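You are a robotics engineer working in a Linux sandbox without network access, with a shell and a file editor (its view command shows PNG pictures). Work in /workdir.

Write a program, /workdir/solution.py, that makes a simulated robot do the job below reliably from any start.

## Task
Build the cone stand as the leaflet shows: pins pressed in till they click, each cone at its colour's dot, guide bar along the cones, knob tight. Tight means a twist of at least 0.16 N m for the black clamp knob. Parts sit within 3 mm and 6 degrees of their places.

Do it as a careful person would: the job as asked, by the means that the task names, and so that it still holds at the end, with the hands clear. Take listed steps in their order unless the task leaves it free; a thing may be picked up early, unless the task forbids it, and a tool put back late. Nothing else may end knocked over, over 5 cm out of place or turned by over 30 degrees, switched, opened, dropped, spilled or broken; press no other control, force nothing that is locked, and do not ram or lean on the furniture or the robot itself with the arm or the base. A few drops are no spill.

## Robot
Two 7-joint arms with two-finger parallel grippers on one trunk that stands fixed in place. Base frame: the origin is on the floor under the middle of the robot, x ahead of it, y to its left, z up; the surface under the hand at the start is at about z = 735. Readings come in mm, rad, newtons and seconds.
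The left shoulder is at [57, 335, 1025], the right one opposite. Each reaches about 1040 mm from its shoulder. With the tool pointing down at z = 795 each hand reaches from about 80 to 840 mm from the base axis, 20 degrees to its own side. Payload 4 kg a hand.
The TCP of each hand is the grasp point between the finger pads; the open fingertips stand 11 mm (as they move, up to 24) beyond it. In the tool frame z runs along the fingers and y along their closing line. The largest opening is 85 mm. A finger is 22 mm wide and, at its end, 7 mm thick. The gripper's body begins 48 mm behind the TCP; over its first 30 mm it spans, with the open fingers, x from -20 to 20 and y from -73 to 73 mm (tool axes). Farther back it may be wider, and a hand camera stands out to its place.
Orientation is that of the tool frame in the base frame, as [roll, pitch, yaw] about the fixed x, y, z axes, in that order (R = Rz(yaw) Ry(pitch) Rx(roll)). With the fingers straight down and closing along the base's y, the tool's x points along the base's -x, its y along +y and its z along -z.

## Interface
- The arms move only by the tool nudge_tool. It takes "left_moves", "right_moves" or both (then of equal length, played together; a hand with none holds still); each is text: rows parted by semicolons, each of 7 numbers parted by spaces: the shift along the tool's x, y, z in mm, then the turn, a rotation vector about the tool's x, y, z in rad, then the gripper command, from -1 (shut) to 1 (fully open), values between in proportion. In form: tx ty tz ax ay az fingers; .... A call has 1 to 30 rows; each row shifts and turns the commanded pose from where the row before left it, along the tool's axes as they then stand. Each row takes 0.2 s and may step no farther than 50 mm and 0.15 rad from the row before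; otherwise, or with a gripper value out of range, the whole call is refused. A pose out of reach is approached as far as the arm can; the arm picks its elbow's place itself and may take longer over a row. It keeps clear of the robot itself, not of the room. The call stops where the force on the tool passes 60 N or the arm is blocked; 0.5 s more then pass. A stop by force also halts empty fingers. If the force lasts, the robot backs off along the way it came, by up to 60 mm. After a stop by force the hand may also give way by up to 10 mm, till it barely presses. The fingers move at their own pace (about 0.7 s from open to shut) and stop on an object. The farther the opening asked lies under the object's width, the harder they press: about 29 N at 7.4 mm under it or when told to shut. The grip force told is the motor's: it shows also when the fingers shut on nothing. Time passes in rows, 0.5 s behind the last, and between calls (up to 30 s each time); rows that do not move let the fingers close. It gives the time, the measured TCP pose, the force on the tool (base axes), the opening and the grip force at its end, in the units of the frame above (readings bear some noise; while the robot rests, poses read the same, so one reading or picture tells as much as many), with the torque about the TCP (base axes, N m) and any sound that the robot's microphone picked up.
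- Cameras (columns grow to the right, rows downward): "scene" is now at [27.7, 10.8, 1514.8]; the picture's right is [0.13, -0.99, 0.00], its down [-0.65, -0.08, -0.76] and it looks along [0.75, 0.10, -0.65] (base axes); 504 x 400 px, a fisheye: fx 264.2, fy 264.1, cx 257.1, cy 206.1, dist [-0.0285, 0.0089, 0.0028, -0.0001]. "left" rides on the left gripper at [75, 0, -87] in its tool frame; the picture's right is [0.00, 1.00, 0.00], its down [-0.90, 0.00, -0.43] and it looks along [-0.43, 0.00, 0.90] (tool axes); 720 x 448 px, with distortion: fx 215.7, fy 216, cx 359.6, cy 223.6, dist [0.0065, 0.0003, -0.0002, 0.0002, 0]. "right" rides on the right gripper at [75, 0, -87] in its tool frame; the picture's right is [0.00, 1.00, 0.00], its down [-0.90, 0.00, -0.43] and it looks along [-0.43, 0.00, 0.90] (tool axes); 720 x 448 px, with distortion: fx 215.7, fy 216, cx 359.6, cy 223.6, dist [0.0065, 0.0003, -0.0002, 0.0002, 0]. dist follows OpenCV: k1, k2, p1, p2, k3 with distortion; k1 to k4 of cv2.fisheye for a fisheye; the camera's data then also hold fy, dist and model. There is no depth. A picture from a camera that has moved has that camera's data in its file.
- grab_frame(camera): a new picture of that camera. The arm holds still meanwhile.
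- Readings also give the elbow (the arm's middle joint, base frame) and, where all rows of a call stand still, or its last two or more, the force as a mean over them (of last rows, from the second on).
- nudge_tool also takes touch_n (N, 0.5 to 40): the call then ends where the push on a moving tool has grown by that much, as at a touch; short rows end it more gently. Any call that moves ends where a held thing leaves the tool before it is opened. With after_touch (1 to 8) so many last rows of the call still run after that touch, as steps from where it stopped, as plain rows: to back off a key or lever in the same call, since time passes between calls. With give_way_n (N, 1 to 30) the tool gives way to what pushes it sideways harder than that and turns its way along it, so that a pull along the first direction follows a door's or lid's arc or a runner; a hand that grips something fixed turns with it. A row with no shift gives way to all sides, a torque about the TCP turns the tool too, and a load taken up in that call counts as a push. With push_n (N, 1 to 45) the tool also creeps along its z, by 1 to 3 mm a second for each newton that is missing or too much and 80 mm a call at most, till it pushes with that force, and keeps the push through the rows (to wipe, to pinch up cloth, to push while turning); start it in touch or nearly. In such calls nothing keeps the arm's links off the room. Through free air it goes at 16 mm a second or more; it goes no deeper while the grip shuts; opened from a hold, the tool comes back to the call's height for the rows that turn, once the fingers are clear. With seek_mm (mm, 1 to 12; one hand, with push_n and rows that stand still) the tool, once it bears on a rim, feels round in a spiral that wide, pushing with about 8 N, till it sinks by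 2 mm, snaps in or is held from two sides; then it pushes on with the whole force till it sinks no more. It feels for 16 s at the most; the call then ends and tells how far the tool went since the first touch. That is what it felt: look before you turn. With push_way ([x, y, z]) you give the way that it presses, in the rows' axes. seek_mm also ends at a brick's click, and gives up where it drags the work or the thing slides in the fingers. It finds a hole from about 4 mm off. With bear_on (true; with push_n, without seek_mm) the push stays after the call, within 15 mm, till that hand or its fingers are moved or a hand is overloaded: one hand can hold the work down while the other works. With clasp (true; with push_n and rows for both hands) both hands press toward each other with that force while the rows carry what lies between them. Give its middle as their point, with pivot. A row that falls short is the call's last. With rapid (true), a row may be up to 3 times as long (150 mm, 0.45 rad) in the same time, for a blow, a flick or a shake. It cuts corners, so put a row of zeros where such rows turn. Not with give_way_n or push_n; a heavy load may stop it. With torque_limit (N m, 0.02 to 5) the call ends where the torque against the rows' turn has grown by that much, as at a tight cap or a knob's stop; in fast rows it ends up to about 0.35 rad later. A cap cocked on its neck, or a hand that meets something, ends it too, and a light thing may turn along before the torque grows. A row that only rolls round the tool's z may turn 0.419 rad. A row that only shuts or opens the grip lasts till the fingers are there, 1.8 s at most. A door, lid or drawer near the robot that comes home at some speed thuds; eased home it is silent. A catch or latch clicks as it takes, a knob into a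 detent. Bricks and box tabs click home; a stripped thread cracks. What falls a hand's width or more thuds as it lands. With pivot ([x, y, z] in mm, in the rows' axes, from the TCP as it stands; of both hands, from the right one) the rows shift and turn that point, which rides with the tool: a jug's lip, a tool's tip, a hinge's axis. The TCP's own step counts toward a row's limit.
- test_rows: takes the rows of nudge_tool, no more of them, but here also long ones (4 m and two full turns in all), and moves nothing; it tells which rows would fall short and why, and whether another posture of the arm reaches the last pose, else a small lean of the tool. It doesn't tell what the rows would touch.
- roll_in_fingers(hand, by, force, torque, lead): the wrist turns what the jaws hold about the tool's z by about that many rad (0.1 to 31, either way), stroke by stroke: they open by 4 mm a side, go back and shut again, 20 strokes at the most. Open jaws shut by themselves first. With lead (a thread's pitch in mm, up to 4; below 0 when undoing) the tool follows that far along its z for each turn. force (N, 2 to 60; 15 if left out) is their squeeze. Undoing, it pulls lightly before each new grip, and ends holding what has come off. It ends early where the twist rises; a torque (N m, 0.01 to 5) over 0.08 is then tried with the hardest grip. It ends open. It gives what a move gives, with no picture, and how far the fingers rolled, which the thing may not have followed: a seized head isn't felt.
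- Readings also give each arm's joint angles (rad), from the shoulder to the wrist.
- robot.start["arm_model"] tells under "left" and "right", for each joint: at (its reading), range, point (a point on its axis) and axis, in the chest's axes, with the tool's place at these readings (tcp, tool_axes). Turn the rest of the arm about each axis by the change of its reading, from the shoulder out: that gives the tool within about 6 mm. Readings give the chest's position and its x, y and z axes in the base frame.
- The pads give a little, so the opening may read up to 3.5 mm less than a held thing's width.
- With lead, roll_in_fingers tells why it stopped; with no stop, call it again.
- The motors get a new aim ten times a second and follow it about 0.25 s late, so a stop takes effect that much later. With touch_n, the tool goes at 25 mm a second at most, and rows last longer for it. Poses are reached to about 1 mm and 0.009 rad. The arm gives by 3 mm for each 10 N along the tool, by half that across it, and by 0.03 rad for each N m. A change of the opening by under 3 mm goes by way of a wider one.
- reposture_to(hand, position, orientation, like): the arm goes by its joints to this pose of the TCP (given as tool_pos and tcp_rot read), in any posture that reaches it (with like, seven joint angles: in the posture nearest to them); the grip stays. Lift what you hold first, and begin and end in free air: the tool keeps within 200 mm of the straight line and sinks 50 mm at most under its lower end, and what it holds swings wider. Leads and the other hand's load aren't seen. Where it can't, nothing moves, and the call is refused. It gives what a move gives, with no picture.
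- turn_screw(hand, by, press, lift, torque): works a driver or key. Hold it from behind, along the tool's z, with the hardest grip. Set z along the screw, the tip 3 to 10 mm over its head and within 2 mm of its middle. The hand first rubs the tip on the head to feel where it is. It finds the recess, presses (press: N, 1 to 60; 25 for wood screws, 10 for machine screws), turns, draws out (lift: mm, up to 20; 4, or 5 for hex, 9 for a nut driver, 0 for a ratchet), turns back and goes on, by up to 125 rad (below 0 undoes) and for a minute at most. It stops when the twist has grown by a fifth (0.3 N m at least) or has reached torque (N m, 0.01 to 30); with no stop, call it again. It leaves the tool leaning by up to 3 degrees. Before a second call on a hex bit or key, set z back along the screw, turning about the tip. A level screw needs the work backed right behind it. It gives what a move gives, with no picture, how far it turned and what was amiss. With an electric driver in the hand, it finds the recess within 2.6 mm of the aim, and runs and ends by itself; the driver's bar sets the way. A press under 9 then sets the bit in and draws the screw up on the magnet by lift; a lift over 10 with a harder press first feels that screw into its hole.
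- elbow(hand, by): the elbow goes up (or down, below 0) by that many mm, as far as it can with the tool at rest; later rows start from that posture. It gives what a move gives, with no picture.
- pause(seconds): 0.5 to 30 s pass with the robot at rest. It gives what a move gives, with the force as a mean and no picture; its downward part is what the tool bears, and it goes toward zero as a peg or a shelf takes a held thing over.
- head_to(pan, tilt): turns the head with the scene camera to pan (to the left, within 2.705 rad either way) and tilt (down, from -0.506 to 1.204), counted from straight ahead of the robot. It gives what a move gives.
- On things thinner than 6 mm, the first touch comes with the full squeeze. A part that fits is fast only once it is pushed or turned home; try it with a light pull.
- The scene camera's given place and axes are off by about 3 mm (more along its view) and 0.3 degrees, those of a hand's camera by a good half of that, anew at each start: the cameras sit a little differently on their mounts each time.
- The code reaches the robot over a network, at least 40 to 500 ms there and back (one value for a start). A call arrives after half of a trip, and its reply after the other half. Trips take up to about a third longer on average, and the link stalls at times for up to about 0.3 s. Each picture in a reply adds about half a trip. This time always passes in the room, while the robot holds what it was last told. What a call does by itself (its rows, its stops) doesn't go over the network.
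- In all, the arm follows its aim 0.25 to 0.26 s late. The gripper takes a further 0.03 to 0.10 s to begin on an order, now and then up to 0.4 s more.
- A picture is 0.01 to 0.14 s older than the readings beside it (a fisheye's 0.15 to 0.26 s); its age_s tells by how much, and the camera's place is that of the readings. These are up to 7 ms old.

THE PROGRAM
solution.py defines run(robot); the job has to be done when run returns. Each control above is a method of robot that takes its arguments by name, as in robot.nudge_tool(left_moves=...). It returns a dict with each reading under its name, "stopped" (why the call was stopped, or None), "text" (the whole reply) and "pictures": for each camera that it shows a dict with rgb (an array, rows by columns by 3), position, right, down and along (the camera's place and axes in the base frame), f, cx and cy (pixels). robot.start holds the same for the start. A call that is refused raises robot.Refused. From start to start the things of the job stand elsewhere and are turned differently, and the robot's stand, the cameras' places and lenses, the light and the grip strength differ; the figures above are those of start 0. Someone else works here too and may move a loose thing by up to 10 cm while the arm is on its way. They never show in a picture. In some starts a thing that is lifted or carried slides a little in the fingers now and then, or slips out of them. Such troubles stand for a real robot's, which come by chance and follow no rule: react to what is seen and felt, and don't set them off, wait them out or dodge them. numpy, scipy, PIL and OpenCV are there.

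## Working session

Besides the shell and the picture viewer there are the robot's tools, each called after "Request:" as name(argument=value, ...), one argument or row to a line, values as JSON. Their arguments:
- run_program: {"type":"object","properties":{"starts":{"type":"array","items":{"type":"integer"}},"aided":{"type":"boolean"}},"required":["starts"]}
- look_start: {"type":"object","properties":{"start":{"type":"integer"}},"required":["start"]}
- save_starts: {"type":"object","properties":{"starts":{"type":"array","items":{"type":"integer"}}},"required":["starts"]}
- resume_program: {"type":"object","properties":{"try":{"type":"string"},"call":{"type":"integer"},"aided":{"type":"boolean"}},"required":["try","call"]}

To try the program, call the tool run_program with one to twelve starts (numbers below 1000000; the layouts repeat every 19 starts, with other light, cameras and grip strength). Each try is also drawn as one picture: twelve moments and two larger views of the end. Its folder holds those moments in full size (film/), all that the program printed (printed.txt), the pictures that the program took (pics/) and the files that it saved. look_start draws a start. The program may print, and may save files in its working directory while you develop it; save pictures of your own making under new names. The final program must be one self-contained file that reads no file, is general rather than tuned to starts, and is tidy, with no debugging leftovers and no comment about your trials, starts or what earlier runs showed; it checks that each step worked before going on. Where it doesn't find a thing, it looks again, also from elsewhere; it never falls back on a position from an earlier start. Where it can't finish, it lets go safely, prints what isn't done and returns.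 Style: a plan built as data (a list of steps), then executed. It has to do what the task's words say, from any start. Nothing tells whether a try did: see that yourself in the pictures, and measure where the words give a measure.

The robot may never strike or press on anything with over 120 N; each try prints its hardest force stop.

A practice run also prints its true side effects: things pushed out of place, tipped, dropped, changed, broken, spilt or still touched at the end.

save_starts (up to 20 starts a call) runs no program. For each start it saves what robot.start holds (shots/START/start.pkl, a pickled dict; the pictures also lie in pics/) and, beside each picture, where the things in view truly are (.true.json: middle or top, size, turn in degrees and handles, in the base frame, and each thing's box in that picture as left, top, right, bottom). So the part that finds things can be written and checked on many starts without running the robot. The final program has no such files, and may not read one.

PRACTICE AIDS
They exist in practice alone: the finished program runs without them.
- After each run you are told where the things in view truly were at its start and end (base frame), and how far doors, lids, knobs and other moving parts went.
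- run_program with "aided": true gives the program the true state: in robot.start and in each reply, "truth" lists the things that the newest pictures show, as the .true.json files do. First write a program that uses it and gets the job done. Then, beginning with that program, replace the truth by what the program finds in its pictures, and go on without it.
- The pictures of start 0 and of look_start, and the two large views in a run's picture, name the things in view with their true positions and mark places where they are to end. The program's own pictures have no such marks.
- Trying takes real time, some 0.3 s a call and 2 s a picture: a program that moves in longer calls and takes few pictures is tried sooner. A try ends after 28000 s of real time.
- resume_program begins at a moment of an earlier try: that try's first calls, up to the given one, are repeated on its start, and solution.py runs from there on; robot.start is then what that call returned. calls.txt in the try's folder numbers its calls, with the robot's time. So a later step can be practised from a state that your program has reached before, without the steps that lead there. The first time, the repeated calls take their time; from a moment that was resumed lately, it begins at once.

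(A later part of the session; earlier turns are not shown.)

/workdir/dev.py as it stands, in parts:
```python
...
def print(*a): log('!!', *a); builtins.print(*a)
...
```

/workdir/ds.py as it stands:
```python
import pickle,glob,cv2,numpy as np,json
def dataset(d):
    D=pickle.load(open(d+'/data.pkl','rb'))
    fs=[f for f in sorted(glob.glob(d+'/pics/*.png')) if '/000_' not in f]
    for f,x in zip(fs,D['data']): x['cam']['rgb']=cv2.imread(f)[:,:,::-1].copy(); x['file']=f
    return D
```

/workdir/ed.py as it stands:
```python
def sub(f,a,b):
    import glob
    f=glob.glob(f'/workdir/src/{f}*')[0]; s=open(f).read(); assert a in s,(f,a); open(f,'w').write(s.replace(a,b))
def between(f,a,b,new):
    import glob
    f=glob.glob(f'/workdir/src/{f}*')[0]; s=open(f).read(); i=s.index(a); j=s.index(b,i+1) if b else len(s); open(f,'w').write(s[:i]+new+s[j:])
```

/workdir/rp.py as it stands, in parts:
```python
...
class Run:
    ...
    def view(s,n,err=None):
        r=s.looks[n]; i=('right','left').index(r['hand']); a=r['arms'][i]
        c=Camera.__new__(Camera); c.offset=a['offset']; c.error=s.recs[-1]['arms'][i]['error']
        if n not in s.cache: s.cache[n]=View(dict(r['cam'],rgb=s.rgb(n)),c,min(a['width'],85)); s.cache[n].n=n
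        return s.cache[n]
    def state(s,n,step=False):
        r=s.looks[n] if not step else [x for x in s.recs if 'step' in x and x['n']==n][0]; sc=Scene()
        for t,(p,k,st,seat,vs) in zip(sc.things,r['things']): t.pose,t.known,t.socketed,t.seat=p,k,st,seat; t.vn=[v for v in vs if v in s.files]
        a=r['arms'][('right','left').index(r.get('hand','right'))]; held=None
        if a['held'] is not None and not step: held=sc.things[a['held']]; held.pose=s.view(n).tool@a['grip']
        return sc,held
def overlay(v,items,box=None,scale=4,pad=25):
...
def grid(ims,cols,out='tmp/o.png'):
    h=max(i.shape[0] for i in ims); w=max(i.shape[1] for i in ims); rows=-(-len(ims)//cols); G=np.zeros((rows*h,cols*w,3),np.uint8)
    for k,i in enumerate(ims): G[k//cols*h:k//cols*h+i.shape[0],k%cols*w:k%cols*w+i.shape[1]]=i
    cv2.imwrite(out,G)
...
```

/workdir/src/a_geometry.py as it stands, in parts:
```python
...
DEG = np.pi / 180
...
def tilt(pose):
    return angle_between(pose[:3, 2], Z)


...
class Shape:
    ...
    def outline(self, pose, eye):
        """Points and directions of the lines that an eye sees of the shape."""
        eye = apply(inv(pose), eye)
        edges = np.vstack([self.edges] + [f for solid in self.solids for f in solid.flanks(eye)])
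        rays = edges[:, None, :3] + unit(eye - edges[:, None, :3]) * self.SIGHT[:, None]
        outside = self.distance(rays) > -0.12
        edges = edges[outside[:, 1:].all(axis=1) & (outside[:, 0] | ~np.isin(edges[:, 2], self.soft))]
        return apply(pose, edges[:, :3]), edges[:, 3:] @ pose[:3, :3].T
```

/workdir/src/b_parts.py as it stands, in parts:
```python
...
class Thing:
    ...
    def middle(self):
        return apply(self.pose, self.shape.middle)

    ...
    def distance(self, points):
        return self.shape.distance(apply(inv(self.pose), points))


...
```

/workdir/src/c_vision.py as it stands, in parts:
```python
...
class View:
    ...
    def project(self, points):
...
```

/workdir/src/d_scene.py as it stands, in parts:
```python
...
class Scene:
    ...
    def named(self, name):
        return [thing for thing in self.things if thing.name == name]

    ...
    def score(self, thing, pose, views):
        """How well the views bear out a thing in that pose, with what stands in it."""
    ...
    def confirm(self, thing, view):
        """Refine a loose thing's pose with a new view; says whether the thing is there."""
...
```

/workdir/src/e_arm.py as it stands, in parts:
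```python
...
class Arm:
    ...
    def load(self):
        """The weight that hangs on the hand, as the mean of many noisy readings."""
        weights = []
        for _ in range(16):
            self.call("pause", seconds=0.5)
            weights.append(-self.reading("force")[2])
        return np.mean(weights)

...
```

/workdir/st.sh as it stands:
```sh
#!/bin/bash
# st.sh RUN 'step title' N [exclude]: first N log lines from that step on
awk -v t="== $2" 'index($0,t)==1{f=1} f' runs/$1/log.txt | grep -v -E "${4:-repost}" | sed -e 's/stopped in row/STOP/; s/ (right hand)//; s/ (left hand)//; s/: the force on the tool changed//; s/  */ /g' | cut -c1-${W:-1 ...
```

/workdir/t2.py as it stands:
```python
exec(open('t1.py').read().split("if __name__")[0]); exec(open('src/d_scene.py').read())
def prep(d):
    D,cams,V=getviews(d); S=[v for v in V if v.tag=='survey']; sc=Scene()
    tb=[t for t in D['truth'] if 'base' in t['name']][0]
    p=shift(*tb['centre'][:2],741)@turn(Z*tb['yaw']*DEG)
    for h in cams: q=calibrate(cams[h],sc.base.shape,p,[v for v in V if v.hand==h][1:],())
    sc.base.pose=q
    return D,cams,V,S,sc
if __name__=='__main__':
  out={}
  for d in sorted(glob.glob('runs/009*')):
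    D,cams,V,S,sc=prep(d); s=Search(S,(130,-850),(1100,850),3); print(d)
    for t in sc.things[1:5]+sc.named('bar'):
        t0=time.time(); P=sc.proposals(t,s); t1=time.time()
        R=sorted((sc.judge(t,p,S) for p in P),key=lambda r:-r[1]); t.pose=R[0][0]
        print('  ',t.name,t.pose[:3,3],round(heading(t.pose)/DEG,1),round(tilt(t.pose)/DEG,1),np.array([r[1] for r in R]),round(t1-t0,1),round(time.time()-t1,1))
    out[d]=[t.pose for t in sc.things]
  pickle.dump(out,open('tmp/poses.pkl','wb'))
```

```bash
cd /workdir && cat > tmp/b1.py <<'E'
exec(open('rp.py').read())
R=Run('017_start50')
ns=[n for n in sorted(R.looks) if 289<n<340 or n>600]
print(ns)
ims=[]
for n in ns:
    sc,held=R.state(n); v=R.view(n)
    pin=[t for t in sc.named('pin') if t.seat is None][0]
    if held is not None: continue
    try:
        c=v.project(pin.middle[None])[0].astype(int)
        box=(max(c[0]-70,0),max(c[1]-70,0),min(c[0]+70,720),min(c[1]+70,448))
        im=overlay(v,[(pin.shape,pin.pose)],box,scale=2)
        cv2.putText(im,str(n),(3,14),0,.5,(0,0,255),1); ims.append(im)
    except Exception as e: print(n,e)
grid(ims,5)
E
python - < tmp/b1.py
```

```text
[296, 298, 306, 313, 315, 317, 320, 324, 328, 335, 337, 339, 605, 611, 617, 622, 627]
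```

View /workdir/tmp/o.png

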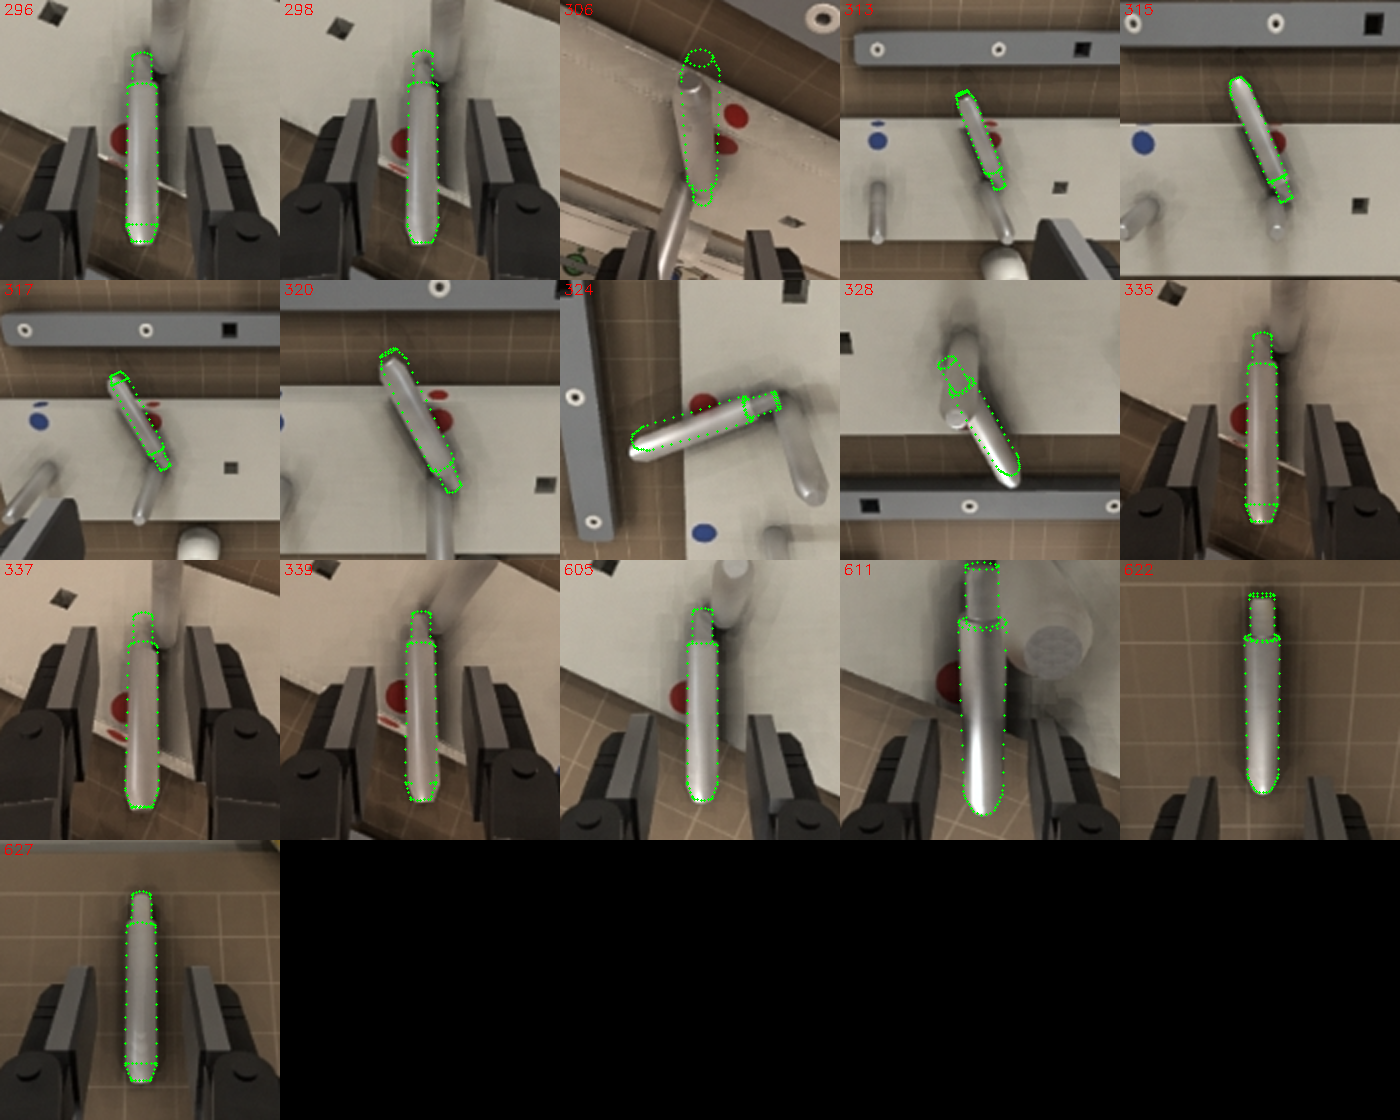

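```bash
cd /workdir && cp -r src tmp/src_017 && cat > tmp/b2.py <<'E'
exec(open('rp.py').read())
R=Run('017_start50')
for n in (296,335,605,611,622,627):
    sc,held=R.state(n); v=R.view(n)
    pin=[t for t in sc.named('pin') if t.seat is None][0]
    pin.views=[R.view(k) for k in pin.vn]
    s0=sc.score(pin,pin.pose,[v]); m=pin.middle; t=time.time()
    r=sc.confirm(pin,v)
    print(n,pin.vn,m,round(s0,2),'->',r,pin.middle,round(tilt(pin.pose)/DEG,1),round(sc.score(pin,pin.pose,[v]),2),round(time.time()-t,1))
E
python - < tmp/b2.py
python - <<'E'
from ed import *
sub('a_','''        outside = self.distance(rays) > -0.12
        edges = edges[outside[:, 1:].all(axis=1) & (outside[:, 0] | ~np.isin(edges[:, 2], self.soft))]
''','''        gaps = self.distance(rays)
        edges = edges[(gaps[:, 1:] > -0.12).all(axis=1) & ((gaps[:, 0] > 0) | ~np.isin(edges[:, 2], self.soft))]
''')
E
python - < tmp/b2.py
```

```text
296 [258, 266, 262] [ 552.6 -121.6  767. ] 0.22 -> True [ 551.8 -122.1  773.5] 100.8 0.58 5.1
335 [328, 320, 324] [ 552.6 -121.9  767. ] 0.24 -> True [ 552.1 -122.3  772.5] 100.7 0.56 5.2
605 [591, 595, 599] [ 552.5 -121.8  767. ] 0.42 -> True [ 552.4 -121.8  767. ] 90.0 0.43 4.8
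611 [605, 591, 595, 599] [ 552.4 -121.8  767. ] 0.4 -> True [ 552.8 -121.7  767. ] 90.0 0.38 4.7
622 [] [ 645.1 -306.4  747. ] 0.54 -> True [ 644.7 -306.3  747. ] 90.0 0.55 1.8
627 [622] [ 644.7 -306.3  747. ] 0.36 -> True [ 642.6 -306.2  739. ] 78.9 0.53 2.7
296 [258, 266, 262] [ 552.6 -121.6  767. ] 0.33 -> True [ 552.  -122.3  769.1] 84.6 0.51 5.2
335 [328, 320, 324] [ 552.6 -121.9  767. ] 0.33 -> True [ 552.3 -122.2  767. ] 90.0 0.35 5.3
605 [591, 595, 599] [ 552.5 -121.8  767. ] 0.42 -> True [ 552.4 -121.8  767. ] 90.0 0.43 5.1
611 [605, 591, 595, 599] [ 552.4 -121.8  767. ] 0.4 -> True [ 552.8 -121.7  767. ] 90.0 0.38 5.2
622 [] [ 645.1 -306.4  747. ] 0.54 -> True [ 644.6 -306.3  747. ] 90.0 0.55 1.9
627 [622] [ 644.7 -306.3  747. ] 0.48 -> True [ 644.5 -306.3  747. ] 90.0 0.51 2.6
```

```bash
cd /workdir && W=190 ./st.sh 017_start75 'pad at +135' 40 'repost'; echo; W=190 ./st.sh 017_start75 'knob onto' 45 'repost|look (l|r)'; echo;  W=190 ./st.sh 017_start90 'insert at -55' 40 'repost|look (l|r)'
```

```text
== pad at +135 mm call 113 clock 279.2 real 877
 first_move pad [473.5 296.1 747. ] 0.0 left z[ 0. 0. -10.] x[10. -0. 0.]
 first_move pad [473.5 296.1 747. ] 0.0 left z[ 0. 0. -10.] x[10. -0. 0.]
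 114 +3.6 l rows2 [0. 0. 0.] g70 @[ 321.2 415. 1034.8] F[-0.2 -0.1 -0.1] w70.3/0.1 
 120 look left
 confirm pad True [473.7 296.1 747. ] t0.0 ERR [-0.3 0.1 0. ] t0 0.81
 first_move pad [473.7 296.1 747. ] 0.0 left z[ 0. -0. -10.] x[10. 0. 0.]
 121 +6.8 l rows9 [ 0.2 -0. 32. ] g70 touch_n=4.5 @[473.6 295.9 761.5] F[ 0.4 -0.1 -0.3] w70.3/0.0 
 122 look left
 confirm pad True [474. 295.9 747. ] t0.0 ERR [-0. -0.1 0. ] t0 0.82
 123 +5.1 l rows2 [0. 0. 0.] g0 @[473.9 295.9 761.9] F[-0.3 0. -0.1] w53.9/31.0 
 124 +2.1 l rows7 [ 0. 0. -32.] g0 touch_n=8.0 @[473.5 296.1 794.3] F[ 0.5 0.1 -0.7] w53.9/30.9 
 129 look left
 held_pose pad d[-0. -0. -6.] 0.0 0.06>0.61 [647.8 73.2 853.2] t0.2 ERR [ 0.8 -0.8 0.2] t0
 confirm_base True [633.5 -61.9 751. ] t0.0 h84.3 ERR [ 0.5 0.1 -0. ] t0 h84.0 0.90
!! pad at +135 mm: the pad can't be put there as it is held
!! pad at +135 mm: the pad can't be put there as it is held
 133 look left
 held_pose pad d[0. 0. 0.] 0.0 0.62>0.62 [ 384.2 -134.9 777. ] t0.1 ERR [ 0.2 -0.9 1. ] t0
 confirm_base True [633.5 -61.9 751. ] t0.0 h84.3 ERR [ 0.5 0.1 -0. ] t0 h84.0 0.00
 134 +2.9 l rows18 [ 0.1 0. 70. ] g0 touch_n=4.5 @[ 384. -134.6 761.5] F[-0.5 0.6 0.8] w53.9/29.6 STOP 8 
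 135 +1.2 l rows2 [0. 0. 0.] g70 @[ 384. -134.7 761.5] F[ 0.1 -0.5 0.1] w70.0/0.1 
 136 +1.7 l rows5 [ 0.1 -0. -24. ] g70 touch_n=8.0 @[ 383.9 -134.5 785.1] F[ 0.4 0.3 -0.1] w70.0/0.1 
 138 look left
 confirm pad True [ 383.6 -135.1 747. ] t0.0 ERR [-0.4 -0.1 0. ] t0 0.82
 first_move pad [ 383.6 -135.1 747. ] 0.1 left z[ -0. -0. -10.] x[ 5. -8.7 -0. ]
 first_move pad [ 383.6 -135.1 747. ] 0.1 left z[ -0. -0. -10.] x[ 5. -8.7 -0. ]
 140 look left
 confirm pad True [ 383.6 -135.2 747. ] t0.0 ERR [-0.4 -0.2 0. ] t0 0.78
 first_move pad [ 383.6 -135.2 747. ] 0.1 left z[ -0. -0. -10.] x[ 5. -8.7 0. ]
 141 +5.9 l rows9 [ 0.1 0. 32. ] g70 touch_n=4.5 @[ 383.7 -135.6 762.1] F[ 0.2 0.3 -0.4] w70.0/0.1 
 142 look left
 confirm pad True [ 383.6 -135.3 747. ] t0.0 ERR [-0.4 -0.3 0. ] t0 0.77
 143 +4.6 l rows2 [0. 0. 0.] g0 @[ 383.5 -135.3 762. ] F[-0.1 -0.1 -1.1] w55.9/31.1 
 144 +2.1 l rows7 [ 0. 0. -32.] g0 touch_n=8.0 @[ 383.8 -135.2 794.2] F[1. 0. 0.3] w55.9/31.0 
 148 look left
 held_pose pad d[0. 0. 0.] 0.0 0.65>0.65 [646.7 72.4 846.9] t0.2 ERR [ 0.7 -0.6 -0.1] t0
 confirm_base True [633.3 -62.2 751. ] t0.0 h84.2 ERR [ 0.3 -0.2 -0. ] t0 h84.0 0.90
 149 +6.0 l rows24 [ 0.5 0.1 92. ] g0 touch_n=4.5 @[647.1 72.2 781.8] F[-0.7 1. 0. ] w55.9/31.0 STOP 23
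 lower (0, 0) h-0.3 miss [0.1 0.4]

== knob onto the stud call 435 clock 1078.9 real 2582
 440 +1.5 r rows2 [0. 0. 0.] g85 @[ 302.3 -366.1 810.2] F[ 0.1 -0.1 0.4] w85.1/0.0 
 find knob True [ 336.4 -364.1 753.8] t161.8 0.42
 first_move knob [ 336.4 -364.1 753.8] 30.3 right z[ 0.9 5.3 -8.4] x[ 0.1 -8.5 -5.3] stage [518.4 98.4 756.2] [0.7 0.7 0. ]
 first_move knob [ 336.4 -364.1 753.8] 30.3 right z[ 0.9 5.3 -8.4] x[ 0.1 -8.5 -5.3] stage [518.4 98.4 756.2] [0.7 0.7 0. ]
 450 +31.8 r rows2 [0. 0. 0.] g45 @[ 372.1 -365.8 810.6] F[0. 0.1 0.2] w45.2/0.0 
 confirm knob True [ 336.7 -365.3 751.6] t173.2 0.34
 first_move knob [ 336.7 -365.3 751.6] 31.7 right z[ 2.1 6.6 -7.2] x[-1.3 -7.1 -6.9] stage [518.4 98.4 756.2] [0.7 0.7 0. ]
 456 +2.9 r rows11 [30.5 0. 31.5] g45 touch_n=4.5 @[ 333.2 -374.6 765.5] F[ 0.8 -0.4 -0.5] w45.2/0.0 
 find knob False [ 336.7 -365.3 751.6] t173.2 0.00
!! knob onto the stud: the knob is not where it was
 458 +6.0 r rows9 [-30.5 0. -31.5] g45 touch_n=8.0 @[ 330.8 -374.6 809.2] F[-0.3 1. -0.5] w45.2/0.1 
 461 +1.5 r rows2 [0. 0. 0.] g85 @[ 286.8 -435.5 954.6] F[-0.3 0.5 0.4] w85.2/0.0 
 find knob True [ 336.3 -366.2 750. ] t0.0 0.58
 find knob True [ 338.6 -365.3 747.5] t32.9 0.73
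 first_move knob [ 338.6 -365.3 747.5] 12.4 right z[ -0.5 0. -10. ] x[10. -0.1 -0.5] stage [ 384.4 -135. 741. ] [0. 0. 1.]
 first_move knob [ 338.6 -365.3 747.5] 12.4 right z[ -0.5 0. -10. ] x[10. -0.1 -0.5] stage [ 384.4 -135. 741. ] [0. 0. 1.]
 478 +31.8 r rows2 [0. 0. 0.] g45 @[ 371.6 -366. 814.9] F[-0.4 0.3 -0.1] w45.0/0.0 
 confirm knob True [ 338.7 -365.3 747.5] t32.4 0.59
 first_move knob [ 338.7 -365.3 747.5] 12.4 right z[ -0.6 0. -10. ] x[10. -0. -0.6] stage [ 384.4 -135. 741. ] [0. 0. 1.]
 482 +2.9 r rows11 [ 2.7 0. 43.3] g45 touch_n=4.5 @[ 337.2 -365.2 766.3] F[-0.6 -0.4 -0.3] w45.0/0.1 
 confirm knob True [ 338.8 -365.4 747.6] t32.7 0.60
 484 +5.9 r rows2 [0. 0. 0.] g0 @[ 337.5 -365.3 766.6] F[-0.4 0.4 0.8] w30.7/29.8 
 485 +2.5 r rows9 [ -2.7 0. -43.3] g0 touch_n=8.0 @[ 338.1 -365.7 810.5] F[ 1. 0.3 -0.3] w30.7/30.2 
 held_pose knob d[0. 0. 0.] 0.0 0.48>0.48 [ 385. -134.8 778.9] t0.1
 confirm_base True [633.4 -61.1 751. ] t0.0 h84.2 ERR [ 0.4 0.9 -0. ] t0 h84.0 0.00 top [633.4 -61. 937. ] t0.0 h84.4 ERR [ 0.4 1. -0. ] t0 h-96.0 sway [0. 0.1]
 491 +3.2 r rows18 [41.4 0. 56.4] g0 touch_n=4.5 @[ 392.4 -130.6 766.4] F[-0.7 -1.4 0.2] w30.7/30.6 STOP 10: the force on the tool change
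 492 +1.3 r rows2 [0. 0. 0.] g45 @[ 392.4 -130.5 766.4] F[ 0.2 -0.2 0.2] w45.0/0.0 
 493 +2.0 r rows7 [-18.2 -0.2 -24.2] g45 touch_n=8.0 @[ 392.2 -130.6 797.6] F[-0.6 0.6 0.1] w45.0/0.1 
 confirm knob True [ 384.9 -135. 750. ] t0.0 0.70
 500 +1.4 r rows2 [0. 0. 0.] g85 @[ 349.9 -134.8 814.7] F[-0.5 0.1 -0.2] w85.0/0.0 
 find knob True [ 384. -135.3 750. ] t0.0 0.73
 first_move knob [ 384. -135.3 750. ] 0.0 right z[ 0. 0. -10.] x[8.7 5. 0. ]
 first_move knob [ 384. -135.3 750. ] 0.0 right z[ 0. 0. -10.] x[8.7 5. 0. ]
 510 +15.6 r rows2 [0. 0. 0.] g45 @[ 420.1 -135.2 814.8] F[ 0.9 -0.1 -0.3] w45.1/0.0 
 confirm knob True [ 384.2 -135.3 750. ] t0.0 0.69
 first_move knob [ 384.2 -135.3 750. ] 0.0 right z[ 0. 0. -10.] x[8.7 5. 0. ]
 515 +7.0 r rows10 [ 0.1 0.1 37. ] g45 touch_n=4.5 @[ 383.6 -135.5 767. ] F[0.5 0.7 0.7] w45.1/0.1 
 confirm knob True [ 384.1 -135.4 750. ] t0.0 0.68
 517 +5.1 r rows2 [0. 0. 0.] g0 @[ 383.9 -135.4 767.3] F[-0.1 -0.3 0. ] w31.0/30.3 
 518 +2.3 r rows8 [ 0. 0. -37.] g0 touch_n=8.0 @[ 384.2 -135.1 804.3] F[ 0.1 -0.6 0.9] w31.0/30.4 
 held_pose knob d[0. 0. 0.] 0.0 0.58>0.58 [633.8 -60.5 983.2] t0.1
 confirm_base True [633.8 -61.3 751. ] t0.0 h84.2 ERR [ 0.8 0.7 -0. ] t0 h84.0 0.79 top [633.2 -61.3 937. ] t0.2 h84.5 ERR [ 0.2 0.7 -0. ] t0 h-96.0 sway [-0.6 0.1]
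 523 +3.4 r rows11 [-0.3 0.1 38. ] g0 touch_n=4.5 @[633.3 -62. 974.9] F[0.6 0.1 0.7] w31.0/30.7 STOP 11: the force on the tool change
 lower (0, 0) h-0.1 miss [ 0.7 -0.5]

== insert at -55 mm call 248 clock 634.6 real 1443
 first_move insert [ 263.7 -362.1 761. ] 25.4 right z[-1.7 2.6 -9.5] x[-9.8 0.2 1.9] stage [457.5 158.7 758.5] [0. 1. 0.]
 first_move insert [ 263.7 -362.1 761. ] 25.4 right z[-1.7 2.6 -9.5] x[-9.8 0.2 1.9] stage [457.5 158.7 758.5] [0. 1. 0.]
 find insert True [ 250. -471.4 752.5] t90.0 ERR [-291. -276.4 -37.5] t0 0.59
 confirm insert True [ 250.1 -471.7 752.5] t90.0 ERR [-290.9 -276.7 -37.5] t0 0.59
 first_move insert [ 250.1 -471.7 752.5] 14.3 right z[-3.3 1.5 -9.3] x[ 8.9 3.8 -2.5]
 find insert False [ 250.1 -471.7 752.5] t90.0 ERR [-290.9 -276.7 -37.5] t0 0.00
!! insert at -55 mm: the insert is not where it was
 260 +1.6 r rows2 [0. 0. 0.] g85 @[ 235.4 -541.4 955.1] F[ 0.4 0.2 -0.7] w85.2/0.1 
 find insert False [ 250.1 -471.7 752.5] t90.0 ERR [-290.9 -276.7 -37.5] t0 0.00
 find insert False [ 250.1 -471.7 752.5] t90.0 ERR [-290.9 -276.7 -37.5] t0 0.00
 find insert False [ 250.1 -471.7 752.5] t90.0 ERR [-290.9 -276.7 -37.5] t0 0.00
 find insert False [ 250.1 -471.7 752.5] t90.0 ERR [-290.9 -276.7 -37.5] t0 0.00
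 318 +1.7 l rows2 [0. 0. 0.] g85 @[426.9 65.8 999.7] F[ 1.1 -0.9 0.3] w85.2/0.0 
 find insert True [460. 458.3 752. ] t0.0 ERR [-0. 0.3 0. ] t0 0.61
 first_move insert [460. 458.3 752. ] 0.0 left z[ -0. 0. -10.] x[ 9.7 2.6 -0. ]
 first_move insert [460. 458.3 752. ] 0.0 left z[ -0. 0. -10.] x[ 9.7 2.6 -0. ]
 330 +27.8 l rows2 [0. 0. 0.] g49 @[427.7 305.9 999.6] F[0.2 0. 0.5] w49.2/0.0 
 confirm insert True [459.7 458.3 752. ] t0.0 ERR [-0.3 0.3 0. ] t0 0.72
 first_move insert [459.7 458.3 752. ] 0.0 left z[ -0. -0. -10.] x[ 9.7 2.6 -0. ]
 334 +9.2 l rows14 [-0.3 -0.1 53. ] g49 touch_n=4.5 @[460. 458.6 760.3] F[-0.1 -0.5 0.1] w49.2/0.0 
 confirm insert True [459.3 458.3 752. ] t0.0 ERR [-0.7 0.3 0. ] t0 0.69
 336 +5.7 l rows2 [0. 0. 0.] g0 @[460.1 458.6 760.4] F[-0.2 0. 0.2] w34.3/29.7 
 337 +3.0 l rows11 [ 0. 0. -53.] g0 touch_n=8.0 @[460.1 458. 814. ] F[-0.3 0.4 -0.1] w34.3/29.7 
 held_pose insert d[0. 0. 0.] 0.0 0.68>0.68 [540.1 -5. 858. ] t0.2 ERR [ 0.1 -0. 1. ] t0
 confirm_base True [540.3 -60.3 751. ] t0.0 h-90.1 ERR [ 0.3 -0.3 0. ] t0 h-90.0 0.78
 344 +4.9 l rows21 [ 0.2 0. 80. ] g0 touch_n=4.5 @[540.7 -5.3 798.4] F[ 0.1 -0.2 -1.2] w34.3/29.8 STOP 20
 lower (0, 0) h0.1 miss [-0.4 -0.3]
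 345 +1.4 l rows2 [0. 0. 0.] g49 @[540.7 -5.4 798.4] F[ 0.8 -0.5 -0.1] w49.1/0.1 
 346 +3.7 l rows14 [ 0.3 0.2 -67.9] g49 touch_n=8.0 @[541.2 -5.1 866.7] F[ 0.5 -0.5 -0.3] w49.1/0.1 
 confirm_base True [540.3 -60.4 751. ] t0.0 h-90.1 ERR [ 0.3 -0.4 0. ] t0 h-90.0 0.78
 confirm_seated insert True [540.3 -5.7 790. ] t0.0 ERR [ 0.3 -0.7 0. ] t0 0.73 off [-0.1 -0.3 0. ]
== red cone at its dot call 347 clock 1018.7 real 1986
 first_move red cone [ 611.1 -526.3 786.9] 0.1 right z[ 0.1 1.2 -9.9] x[ 9.3 -3.5 -0.3]
 first_move red cone [ 611.1 -526.3 786.9] 0.1 right z[ 0.1 1.2 -9.9] x[ 9.3 -3.5 -0.3]
 348 +5.8 r rows2 [0. 0. 0.] g63 @[ 267.8 -534.3 1035.5] F[ 1.1 -0.7 -0.4] w63.0/0.0 
 confirm red cone True [ 611.3 -525.9 786.5] t7.8 ERR [ 0.3 -0.9 0.5] t8 0.75
 first_move red cone [ 611.3 -525.9 786.5] 0.1 right z[ 0.1 1.4 -9.9] x[ 8.4 -5.4 -0.7]
 357 +4.7 r rows19 [ 5. 0. 73.] g63 touch_n=4.5 @[ 611.5 -529.3 805.8] F[-0.2 0. -0.3] w63.0/0.0 
 confirm red cone True [ 611.6 -525.9 786.7] t7.4 ERR [ 0.6 -0.9 0.7] t8 0.52
```

```bash
cd /workdir && grep -n "find insert" runs/017_start90/log.txt | head -5; cat > tmp/b1.py <<'E'
exec(open('rp.py').read())
R=Run('017_start90')
ns=[n for n in sorted(R.looks) if 248<n<260]
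sc,_=R.state(ns[0]); t=[t for t in sc.named('insert') if t.seat is None][0]
ims=[]
for n in t.vn:
    v=R.view(n); ims.append(overlay(v,[(t.shape,t.pose)],(0,0,720,448),scale=1))
for n in ns:
    sc,held=R.state(ns[-1]); v=R.view(n)
    t=[t for t in sc.named('insert') if t.seat is None][0]
    ims.append(overlay(v,[(t.shape,t.pose)],(0,0,720,448),scale=1))
grid(ims[:2]+ims[-2:],2)
E
python - < tmp/b1.py
```

```text
55:  find insert True [ 375.8 -129.   758. ] t0.0 ERR [-0.2  0.   0. ] t0 0.84
56:  find insert True [633.2  27.2 758. ] t0.0 ERR [0.2 0.2 0. ] t0 0.82
57:  find insert True [484.1 180.1 758. ] t0.0 ERR [0.1 0.1 0. ] t0 0.82
58:  find insert True [ 263.7 -362.1  761. ] t79.3 ERR [-112.3 -233.1    3. ] t0 0.58
393:  find insert True [ 250.  -471.4  752.5] t90.0 ERR [-291.  -276.4  -37.5] t0 0.59
```

View /workdir/tmp/o.png

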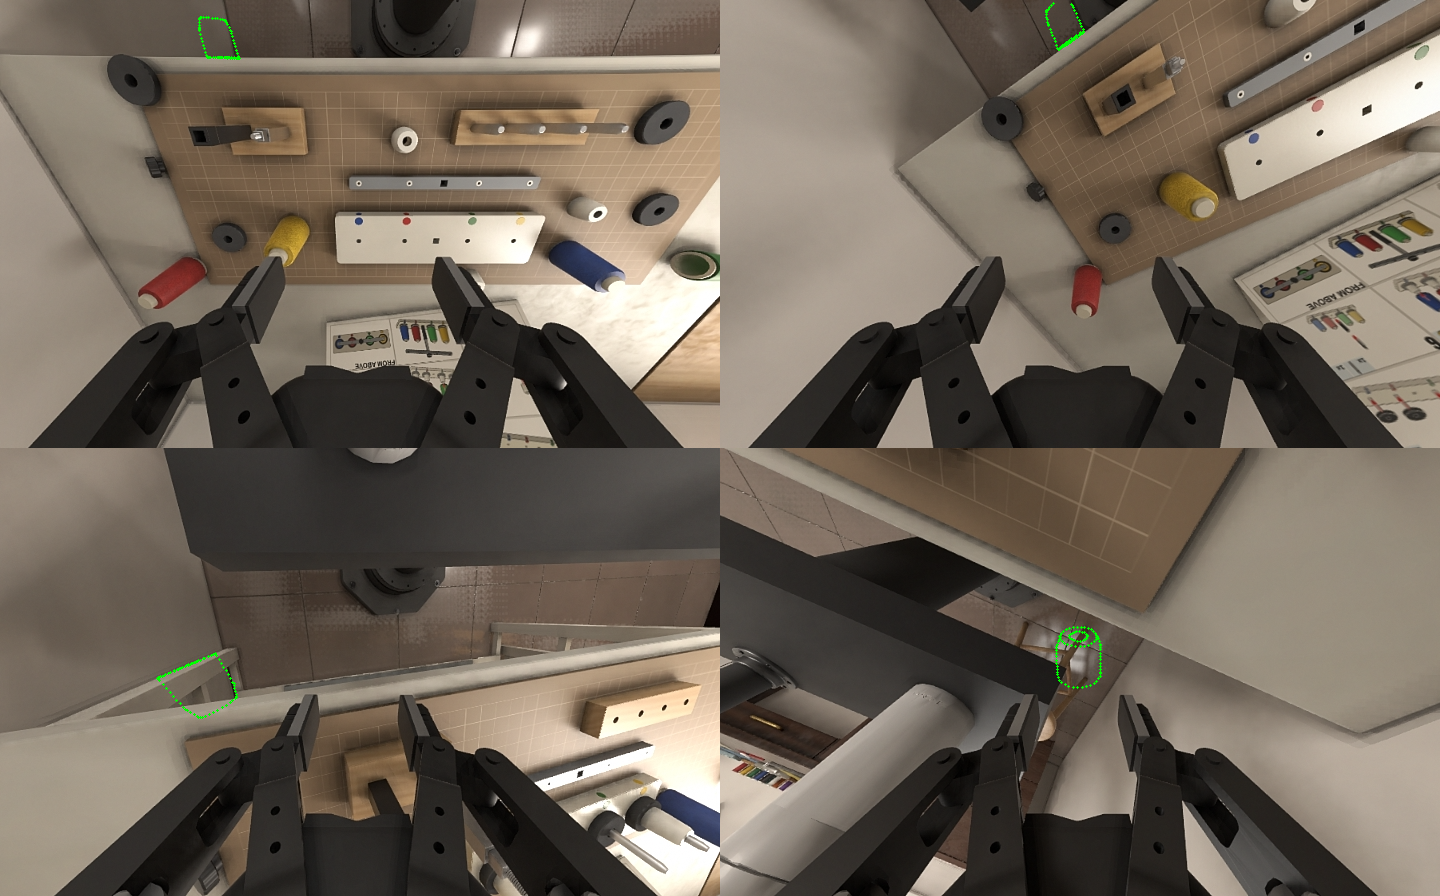

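```bash
cd /workdir && python - <<'E'
import json,glob,numpy as np
for s in range(19):
    T={}
    for f in glob.glob(f'shots/{s}/pics/*.true.json'):
        d=json.load(open(f))
        d=d if isinstance(d,list) else d.get('things',d)
        for t in d: T[t['name']]=t
    if s==0: print(list(T)); print(next(iter(T.values())))
    c=lambda t: t.get('centre') or t.get('middle') or t.get('top')
    P=np.array([c(t) for t in T.values()])
    b=[t for n,t in T.items() if 'base' in n][0]
    print(s,c(b),b.get('yaw'),'x',P[:,0].min(),P[:,0].max(),'y',P[:,1].min(),P[:,1].max(),[ (n,t.get('tilt')) for n,t in T.items() if t.get('tilt',0)>3])
E
grep -h "find mat" runs/01[5-7]*/log.txt | cut -c1-60 | sort | uniq | head -40
```

```text
['cone stand base', 'grey felt pad', 'white cone insert', 'yellow overlock cone', 'green overlock cone', 'red overlock cone', 'blue overlock cone', 'black lower mast', 'silver upper mast', 'thread guide bar']
{'name': 'cone stand base', 'centre': [640.0, -110.0, 751.0], 'size': [350.0, 96.0, 20.0], 'yaw': -90.0, 'tilt': 0, 'foot_top_z': [741.0, 761.0], 'box': [103, 213, 284, 257]}
0 [640.0, -110.0, 751.0] -90.0 x 465.0 769.0 y -602.0 347.0 [('white cone insert', 11), ('green overlock cone', 12)]
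1 [671.0, -101.0, 751.0] -101.0 x 465.0 771.0 y -525.0 280.0 [('green overlock cone', 11)]
2 [590.0, -48.0, 751.0] -90.0 x 393.0 663.0 y -569.0 373.0 []
3 [547.0, -23.0, 751.0] 94.0 x 365.0 675.0 y -536.0 476.0 [('blue overlock cone', 10)]
4 [640.0, -110.0, 751.0] -90.0 x 434.0 758.0 y -546.0 403.0 [('grey felt pad', 12), ('green overlock cone', 94)]
5 [482.0, 73.0, 751.0] 90.0 x 202.0 529.0 y -352.0 478.0 []
6 [557.0, 81.0, 751.0] -93.0 x 253.0 622.0 y -346.0 410.0 [('yellow overlock cone', 11), ('green overlock cone', 11)]
7 [540.0, 40.0, 751.0] -90.0 x 344.0 653.0 y -474.0 473.0 [('red overlock cone', 94)]
8 [540.0, 40.0, 751.0] -90.0 x 365.0 728.0 y -418.0 369.0 [('grey felt pad', 7), ('blue overlock cone', 94)]
9 [590.0, -60.0, 751.0] -90.0 x 415.0 692.0 y -475.0 332.0 []
10 [538.0, -12.0, 751.0] -90.0 x 363.0 703.0 y -388.0 446.0 [('green overlock cone', 11)]
11 [498.0, 22.0, 751.0] -90.0 x 321.0 603.0 y -382.0 327.0 []
12 [590.0, -60.0, 751.0] -90.0 x 371.0 726.0 y -564.0 349.0 [('yellow overlock cone', 9), ('red overlock cone', 78)]
13 [490.0, 140.0, 751.0] -90.0 x 290.0 587.0 y -376.0 597.0 [('white cone insert', 11)]
14 [540.0, -60.0, 751.0] -90.0 x 305.0 611.0 y -525.0 458.0 [('green overlock cone', 94), ('red overlock cone', 8)]
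15 [590.0, -60.0, 751.0] -90.0 x 415.0 678.0 y -429.0 309.0 []
16 [590.0, -60.0, 751.0] -90.0 x 415.0 694.0 y -573.0 332.0 [('red overlock cone', 94)]
17 [501.0, 55.0, 751.0] -90.0 x 324.0 584.0 y -364.0 466.0 []
18 [633.0, -62.0, 751.0] 84.0 x 415.0 686.0 y -404.0 399.0 []
  find mat True [ 564. -110.  738.] t0.0 h90.2 0.78
  find mat True [ 564.2 -112.6  738. ] t0.0 h90.2 0.76
  find mat True [ 564.9 -108.3  738. ] t0.0 h90.1 0.80
  find mat True [366.1  39.  738. ] t0.0 h90.0 0.73
  find mat True [368.4  40.  738. ] t0.0 h90.0 0.61
  find mat True [414.4 139.8 738. ] t0.0 h90.2 0.65
  find mat True [415.2 137.7 738. ] t0.0 h90.0 0.71
  find mat True [418.4  53.6 738. ] t0.0 h89.8 0.48
  find mat True [419.7  22.  738. ] t0.0 h89.7 0.70
  find mat True [421.1  38.1 738. ] t0.0 h90.1 0.66
  find mat True [441.8  53.3 738. ] t0.0 h90.0 0.48
  find mat True [464.8  36.2 738. ] t0.0 h89.9 0.66
  find mat True [465.  -10.7 738. ] t0.0 h90.2 0.76
  find mat True [465.4 -12.3 738. ] t0.0 h90.1 0.65
  find mat True [465.6 -58.8 738. ] t0.0 h90.1 0.78
  find mat True [466.6 -12.  738. ] t0.0 h90.0 0.79
  find mat True [467.1  37.7 738. ] t0.0 h90.0 0.67
  find mat True [467.3 -64.3 738. ] t0.0 h90.0 0.74
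  find mat True [513.2 -58.1 738. ] t0.0 h90.1 0.78
  find mat True [514.3 -55.2 738. ] t0.0 h89.9 0.62
  find mat True [514.3 -55.3 738. ] t0.0 h89.9 0.62
  find mat True [514.3 -55.4 738. ] t0.0 h89.9 0.62
  find mat True [514.4 -61.  738. ] t0.0 h90.0 0.72
  find mat True [514.5 -55.2 738. ] t0.0 h89.9 0.63
  find mat True [515.2 -66.1 738. ] t0.0 h90.0 0.65
  find mat True [515.3 -66.3 738. ] t0.0 h90.0 0.64
  find mat True [516.1 -59.5 738. ] t0.0 h89.9 0.57
  find mat True [516.3 -61.4 738. ] t0.0 h90.0 0.71
```

```bash
cd /workdir && for d in runs/01[3-7]*; do echo "$d: $(grep -v '^clock' $d/printed.txt | cut -c1-75 | tr '\n' '|' | cut -c1-330)"; done; cat t4.py | head -40; cat t7.py | head -40
```

```text
runs/013_start38: guide bar onto the mast: no bar can be reached|guide bar onto the mast: no bar can be reached|guide bar onto the mast: no bar can be reached|guide bar onto the mast: no bar can be reached|guide bar onto the mast: no bar can be reached|guide bar onto the mast: no bar can be reached|Not done: guide bar onto the mast; knob onto the
runs/013_start42: The cone stand is built.|
runs/013_start43: knob onto the stud: the knob is not where it was|knob onto the stud: the robot refused a move: it found no way there; nothin|knob onto the stud: the robot refused a move: it found no way there; nothin|knob onto the stud: the robot refused a move: it found no way there; nothin|knob onto the stud: the robot refused a move: it foun
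runs/013_start45: red cone at its dot: the red cone slipped out of the right hand|black mast into the base: the lower mast is not where it was|black mast into the base: the lower mast is not where it was|black mast into the base: the lower mast is not where it was|black mast into the base: the lower mast is not where it was|black mast into the ba
runs/014_start41: The cone stand is built.|
runs/014_start49: knob onto the stud: the knob didn't go in|knob onto the stud: the knob didn't go in|The cone stand is built.|
runs/014_start50: silver mast into the black one: the upper mast doesn't sit in its place|silver mast into the black one: no upper mast can be reached|silver mast into the black one: no upper mast can be reached|silver mast into the black one: no upper mast can be reached|silver mast into the black one: no upper mast can be reached|silver mast in
runs/014_start51: pad at -135 mm: the pad has moved|red cone at its dot: the red cone slipped out of the right hand|red cone at its dot: the right hand has no free way|red cone at its dot: the right hand has no free way|red cone at its dot: the right hand has no free way|red cone at its dot: the right hand has no free way|red cone at its dot: the
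runs/014_start54: The cone stand is built.|
runs/014_start57: The cone stand is built.|
runs/014_start62: pin at -55 mm: the pin slipped out of the left hand|pin at -55 mm: the right hand has no free way|pad at -135 mm: the pad slipped out of the right hand|pad at -55 mm: the pad slipped out of the right hand|insert at +55 mm: the insert slipped out of the right hand|knob onto the stud: the knob is not where it was|probe: the left a
runs/015_start58: pad at +55 mm: the robot refused a move: it found no way there; nothing mov|pad at +55 mm: the robot refused a move: it found no way there; nothing mov|pad at +55 mm: the robot refused a move: it found no way there; nothing mov|pad at +55 mm: the robot refused a move: it found no way there; nothing mov|pad at +55 mm: the robot r
runs/015_start59: insert at -55 mm: the insert slipped out of the right hand|knob onto the stud: the knob didn't go in|knob onto the stud: the knob didn't go in|knob onto the stud: the knob met nothing|knob onto the stud: the knob met nothing|knob onto the stud: the knob is not where it was|knob onto the stud: the knob is not where it was|Not don
runs/015_start63: green cone at its dot: the green cone slipped out of the left hand|The cone stand is built.|
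runs/015_start65: The cone stand is built.|
runs/015_start66: The cone stand is built.|
runs/015_start67: insert at +55 mm: the insert slipped out of the right hand|The cone stand is built.|
runs/015_start71: knob onto the stud: the left hand has no free way|The cone stand is built.|
runs/015_start72: pad at +55 mm: the pad slipped out of the left hand|The cone stand is built.|
runs/016_start50: 
runs/016_start51: knob tight: the robot refused a move: the controller broke the call off; th|The cone stand is built.|
runs/016_start59: red cone at its dot: the red cone slipped out of the right hand|The cone stand is built.|
runs/016_start60: green cone at its dot: the green cone has slid to its end in the left hand|The cone stand is built.|
runs/016_start61: The cone stand is built.|
runs/016_start64: blue cone at its dot: the blue cone slipped out of the left hand|The cone stand is built.|
runs/016_start68: knob tight: the robot refused a move: the controller broke the call off; th|The cone stand is built.|
runs/016_start73: The cone stand is built.|
runs/016_start74: black mast into the base: the lower mast slipped out of the right hand|guide bar onto the mast: the bar slipped out of the right hand|knob onto the stud: the knob didn't go in|knob onto the stud: the knob didn't go in|Not done: guide bar along the cones|
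runs/016_start75: insert at -55 mm: the insert slipped out of the left hand|knob onto the stud: the knob is not where it was|knob onto the stud: the knob is not where it was|The cone stand is built.|
runs/016_start76: The cone stand is built.|
runs/016_start81: The cone stand is built.|
runs/017_start100: The cone stand is built.|
runs/017_start50: pin at +55 mm: the pin slipped out of the right hand|pin at -55 mm: the pin is not where it was|pin at -55 mm: the pin can't be gripped where it is|pin at -55 mm: no pin could be gripped well|pin at -55 mm: the pin is not where it was|pin at -55 mm: the pin is not where it was|pin at -55 mm: the pin can't be gripped where it is|
runs/017_start69: The cone stand is built.|
runs/017_start70: insert at -135 mm: the insert slipped out of the left hand|The cone stand is built.|
runs/017_start74: The cone stand is built.|
runs/017_start75: pad at +135 mm: the pad can't be put there as it is held|pad at +135 mm: the pad can't be put there as it is held|knob onto the stud: the knob is not where it was|The cone stand is built.|
runs/017_start79: The cone stand is built.|
runs/017_start90: insert at -55 mm: the insert is not where it was|The cone stand is built.|
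exec(open('t2.py').read().split("\nif __name__")[0])
def truthname(n):
    for k in ('pad','insert','lower mast','upper mast','bar','knob','pin','base'):
        if k in n: return k
    return n.split()[0]+' cone'
def compare(t,truth):
    c=[x for x in truth if truthname(x['name'])==t.name]
    if not c: return 0,t.middle
    x=min(c,key=lambda x:norm(x['centre']-t.middle)); return max(norm(x['centre']-t.middle),abs(x['tilt']-tilt(t.pose)/DEG)/2),f"{t.middle-x['centre']} tilt {x['tilt']}"
def one(d):
    cv2.setNumThreads(1); L=[]
    D,cams,V,S,sc=prep(d); sc.base.known=True; S=[v for v in V if v.tag!='close']; s=Search(S,(130,-850),(1100,850),3); T0=time.time()
    for t in sc.things[1:]:
        if t.known: continue
        if not sc.find(t,s): L.append(f'  MISSING {t.name}'); continue
        best=sc.score(t,t.pose,t.views); e,txt=compare(t,D['truth'])
        if e>2 or best<.55 or t.loose and tilt(t.pose)>DEG: L.append(f'   {t.name} {txt} t{tilt(t.pose)/DEG:.0f} {best:.2f}')
    print(d,round(time.time()-T0),*L,sep='\n',flush=True); return d,[t.pose for t in sc.things]
if __name__=='__main__':
  from multiprocessing import Pool
  pickle.dump(dict(Pool(2).map(one,sorted(glob.glob('runs/009*')),1)),open('tmp/poses.pkl','wb'))
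# offline planner test on the survey data sets
import time,sys
exec(open('solution.py').read())
from ds import *
np.set_printoptions(precision=1,suppress=True,linewidth=200)
P=pickle.load(open('tmp/poses.pkl','rb'))
class R: pass
_route=Planner.route
def route(p,arm,goal):
    try: return _route(p,arm,goal)
    except Trouble:
        print('   from',arm.aim[:3,3],arm.aim[:3,2],arm.posture(arm.aim),'to',goal[:3,3],goal[:3,2],arm.posture(goal),arm.held and arm.held.name)
        _s=Planner.slack
        def slack(p,arm,stops): r=_s(p,arm,stops); print('     ',round(r,1),[(s[:3,3].round().tolist(),arm.posture(s) is not None) for s in stops[1:-1]]); return r
        Planner.slack=slack
        try: _route(p,arm,goal)
        finally: Planner.slack=_s
Planner.route=route
for d in [d for d in sorted(P) if not sys.argv[1:] or d[-2:] in sys.argv[1:]]:
    D=pickle.load(open(d+'/data.pkl','rb')); r=R(); r.start=D['start']; r.start['pictures']={h:json.load(open(f'{d}/pics/000_{h}.json')) for h in('left','right')}
    f=Fitter(r); sc=f.scene; f.dots={'yellow': -135, 'green': -55, 'red': 55, 'blue': 135}
    for t,p in zip(sc.things,P[d]): t.pose=p; t.known=True; t.socketed=t.name in('pin','lower mast','upper mast')
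    N=[0]
    def jump(a,g): a.aim=g; N[0]+=1; assert alike(a.pose_at(a.posture(g)),g,.01,.001)
    Arm.jump=jump
    print(d,sc.base.middle); t0=time.time()
    for st in PLAN:
        if st.action is not Fitter.install: continue
        name,place,h=st.arguments; seat=shift(f.dots.get(place,place),0,h); goal=sc.target(seat)
        try:
          for _ in range(5):
            t,gl=f.planner.next_to_move([t for t in sc.named(name) if t.loose],goal)
            m=f.planner.first_move(t,gl); c,g,stage=m.cost,m.grasp,m.stage; a=g.arm
            a.opening=t.kind.width+PLAY; f.travel(a,g.hover); a.held=t; a.grip=inv(g.pose)@t.pose
            g2=f.planner.delivery(a,goal if stage is None else stage,t.kind.entry+HOVER if stage is None else 30); f.travel(a,g2.hover)
            t1,t2=(angle_between(x.pose[:3,2],-Z)/DEG for x in(g,g2))
            if c>8 or stage is not None or max(t1,t2)>13: print('  ',st.title,t.name,t.middle,round(tilt(t.pose)/DEG),a.side,round(c,1),round(g.cost,1),round(g2.cost,1),'tilts',round(t1),round(t2),'' if stage is None else f'stage {stage[:3,3]} {stage[:3,2]}')
            t.pose=g2.pose@a.grip; a.held=None; t.socketed=False
            f.move(a,a.within_reach(shift(z=max(approach(t),t.kind.entry+HOVER))@g2.pose))
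            if stage is None: t.seat=seat; break
```

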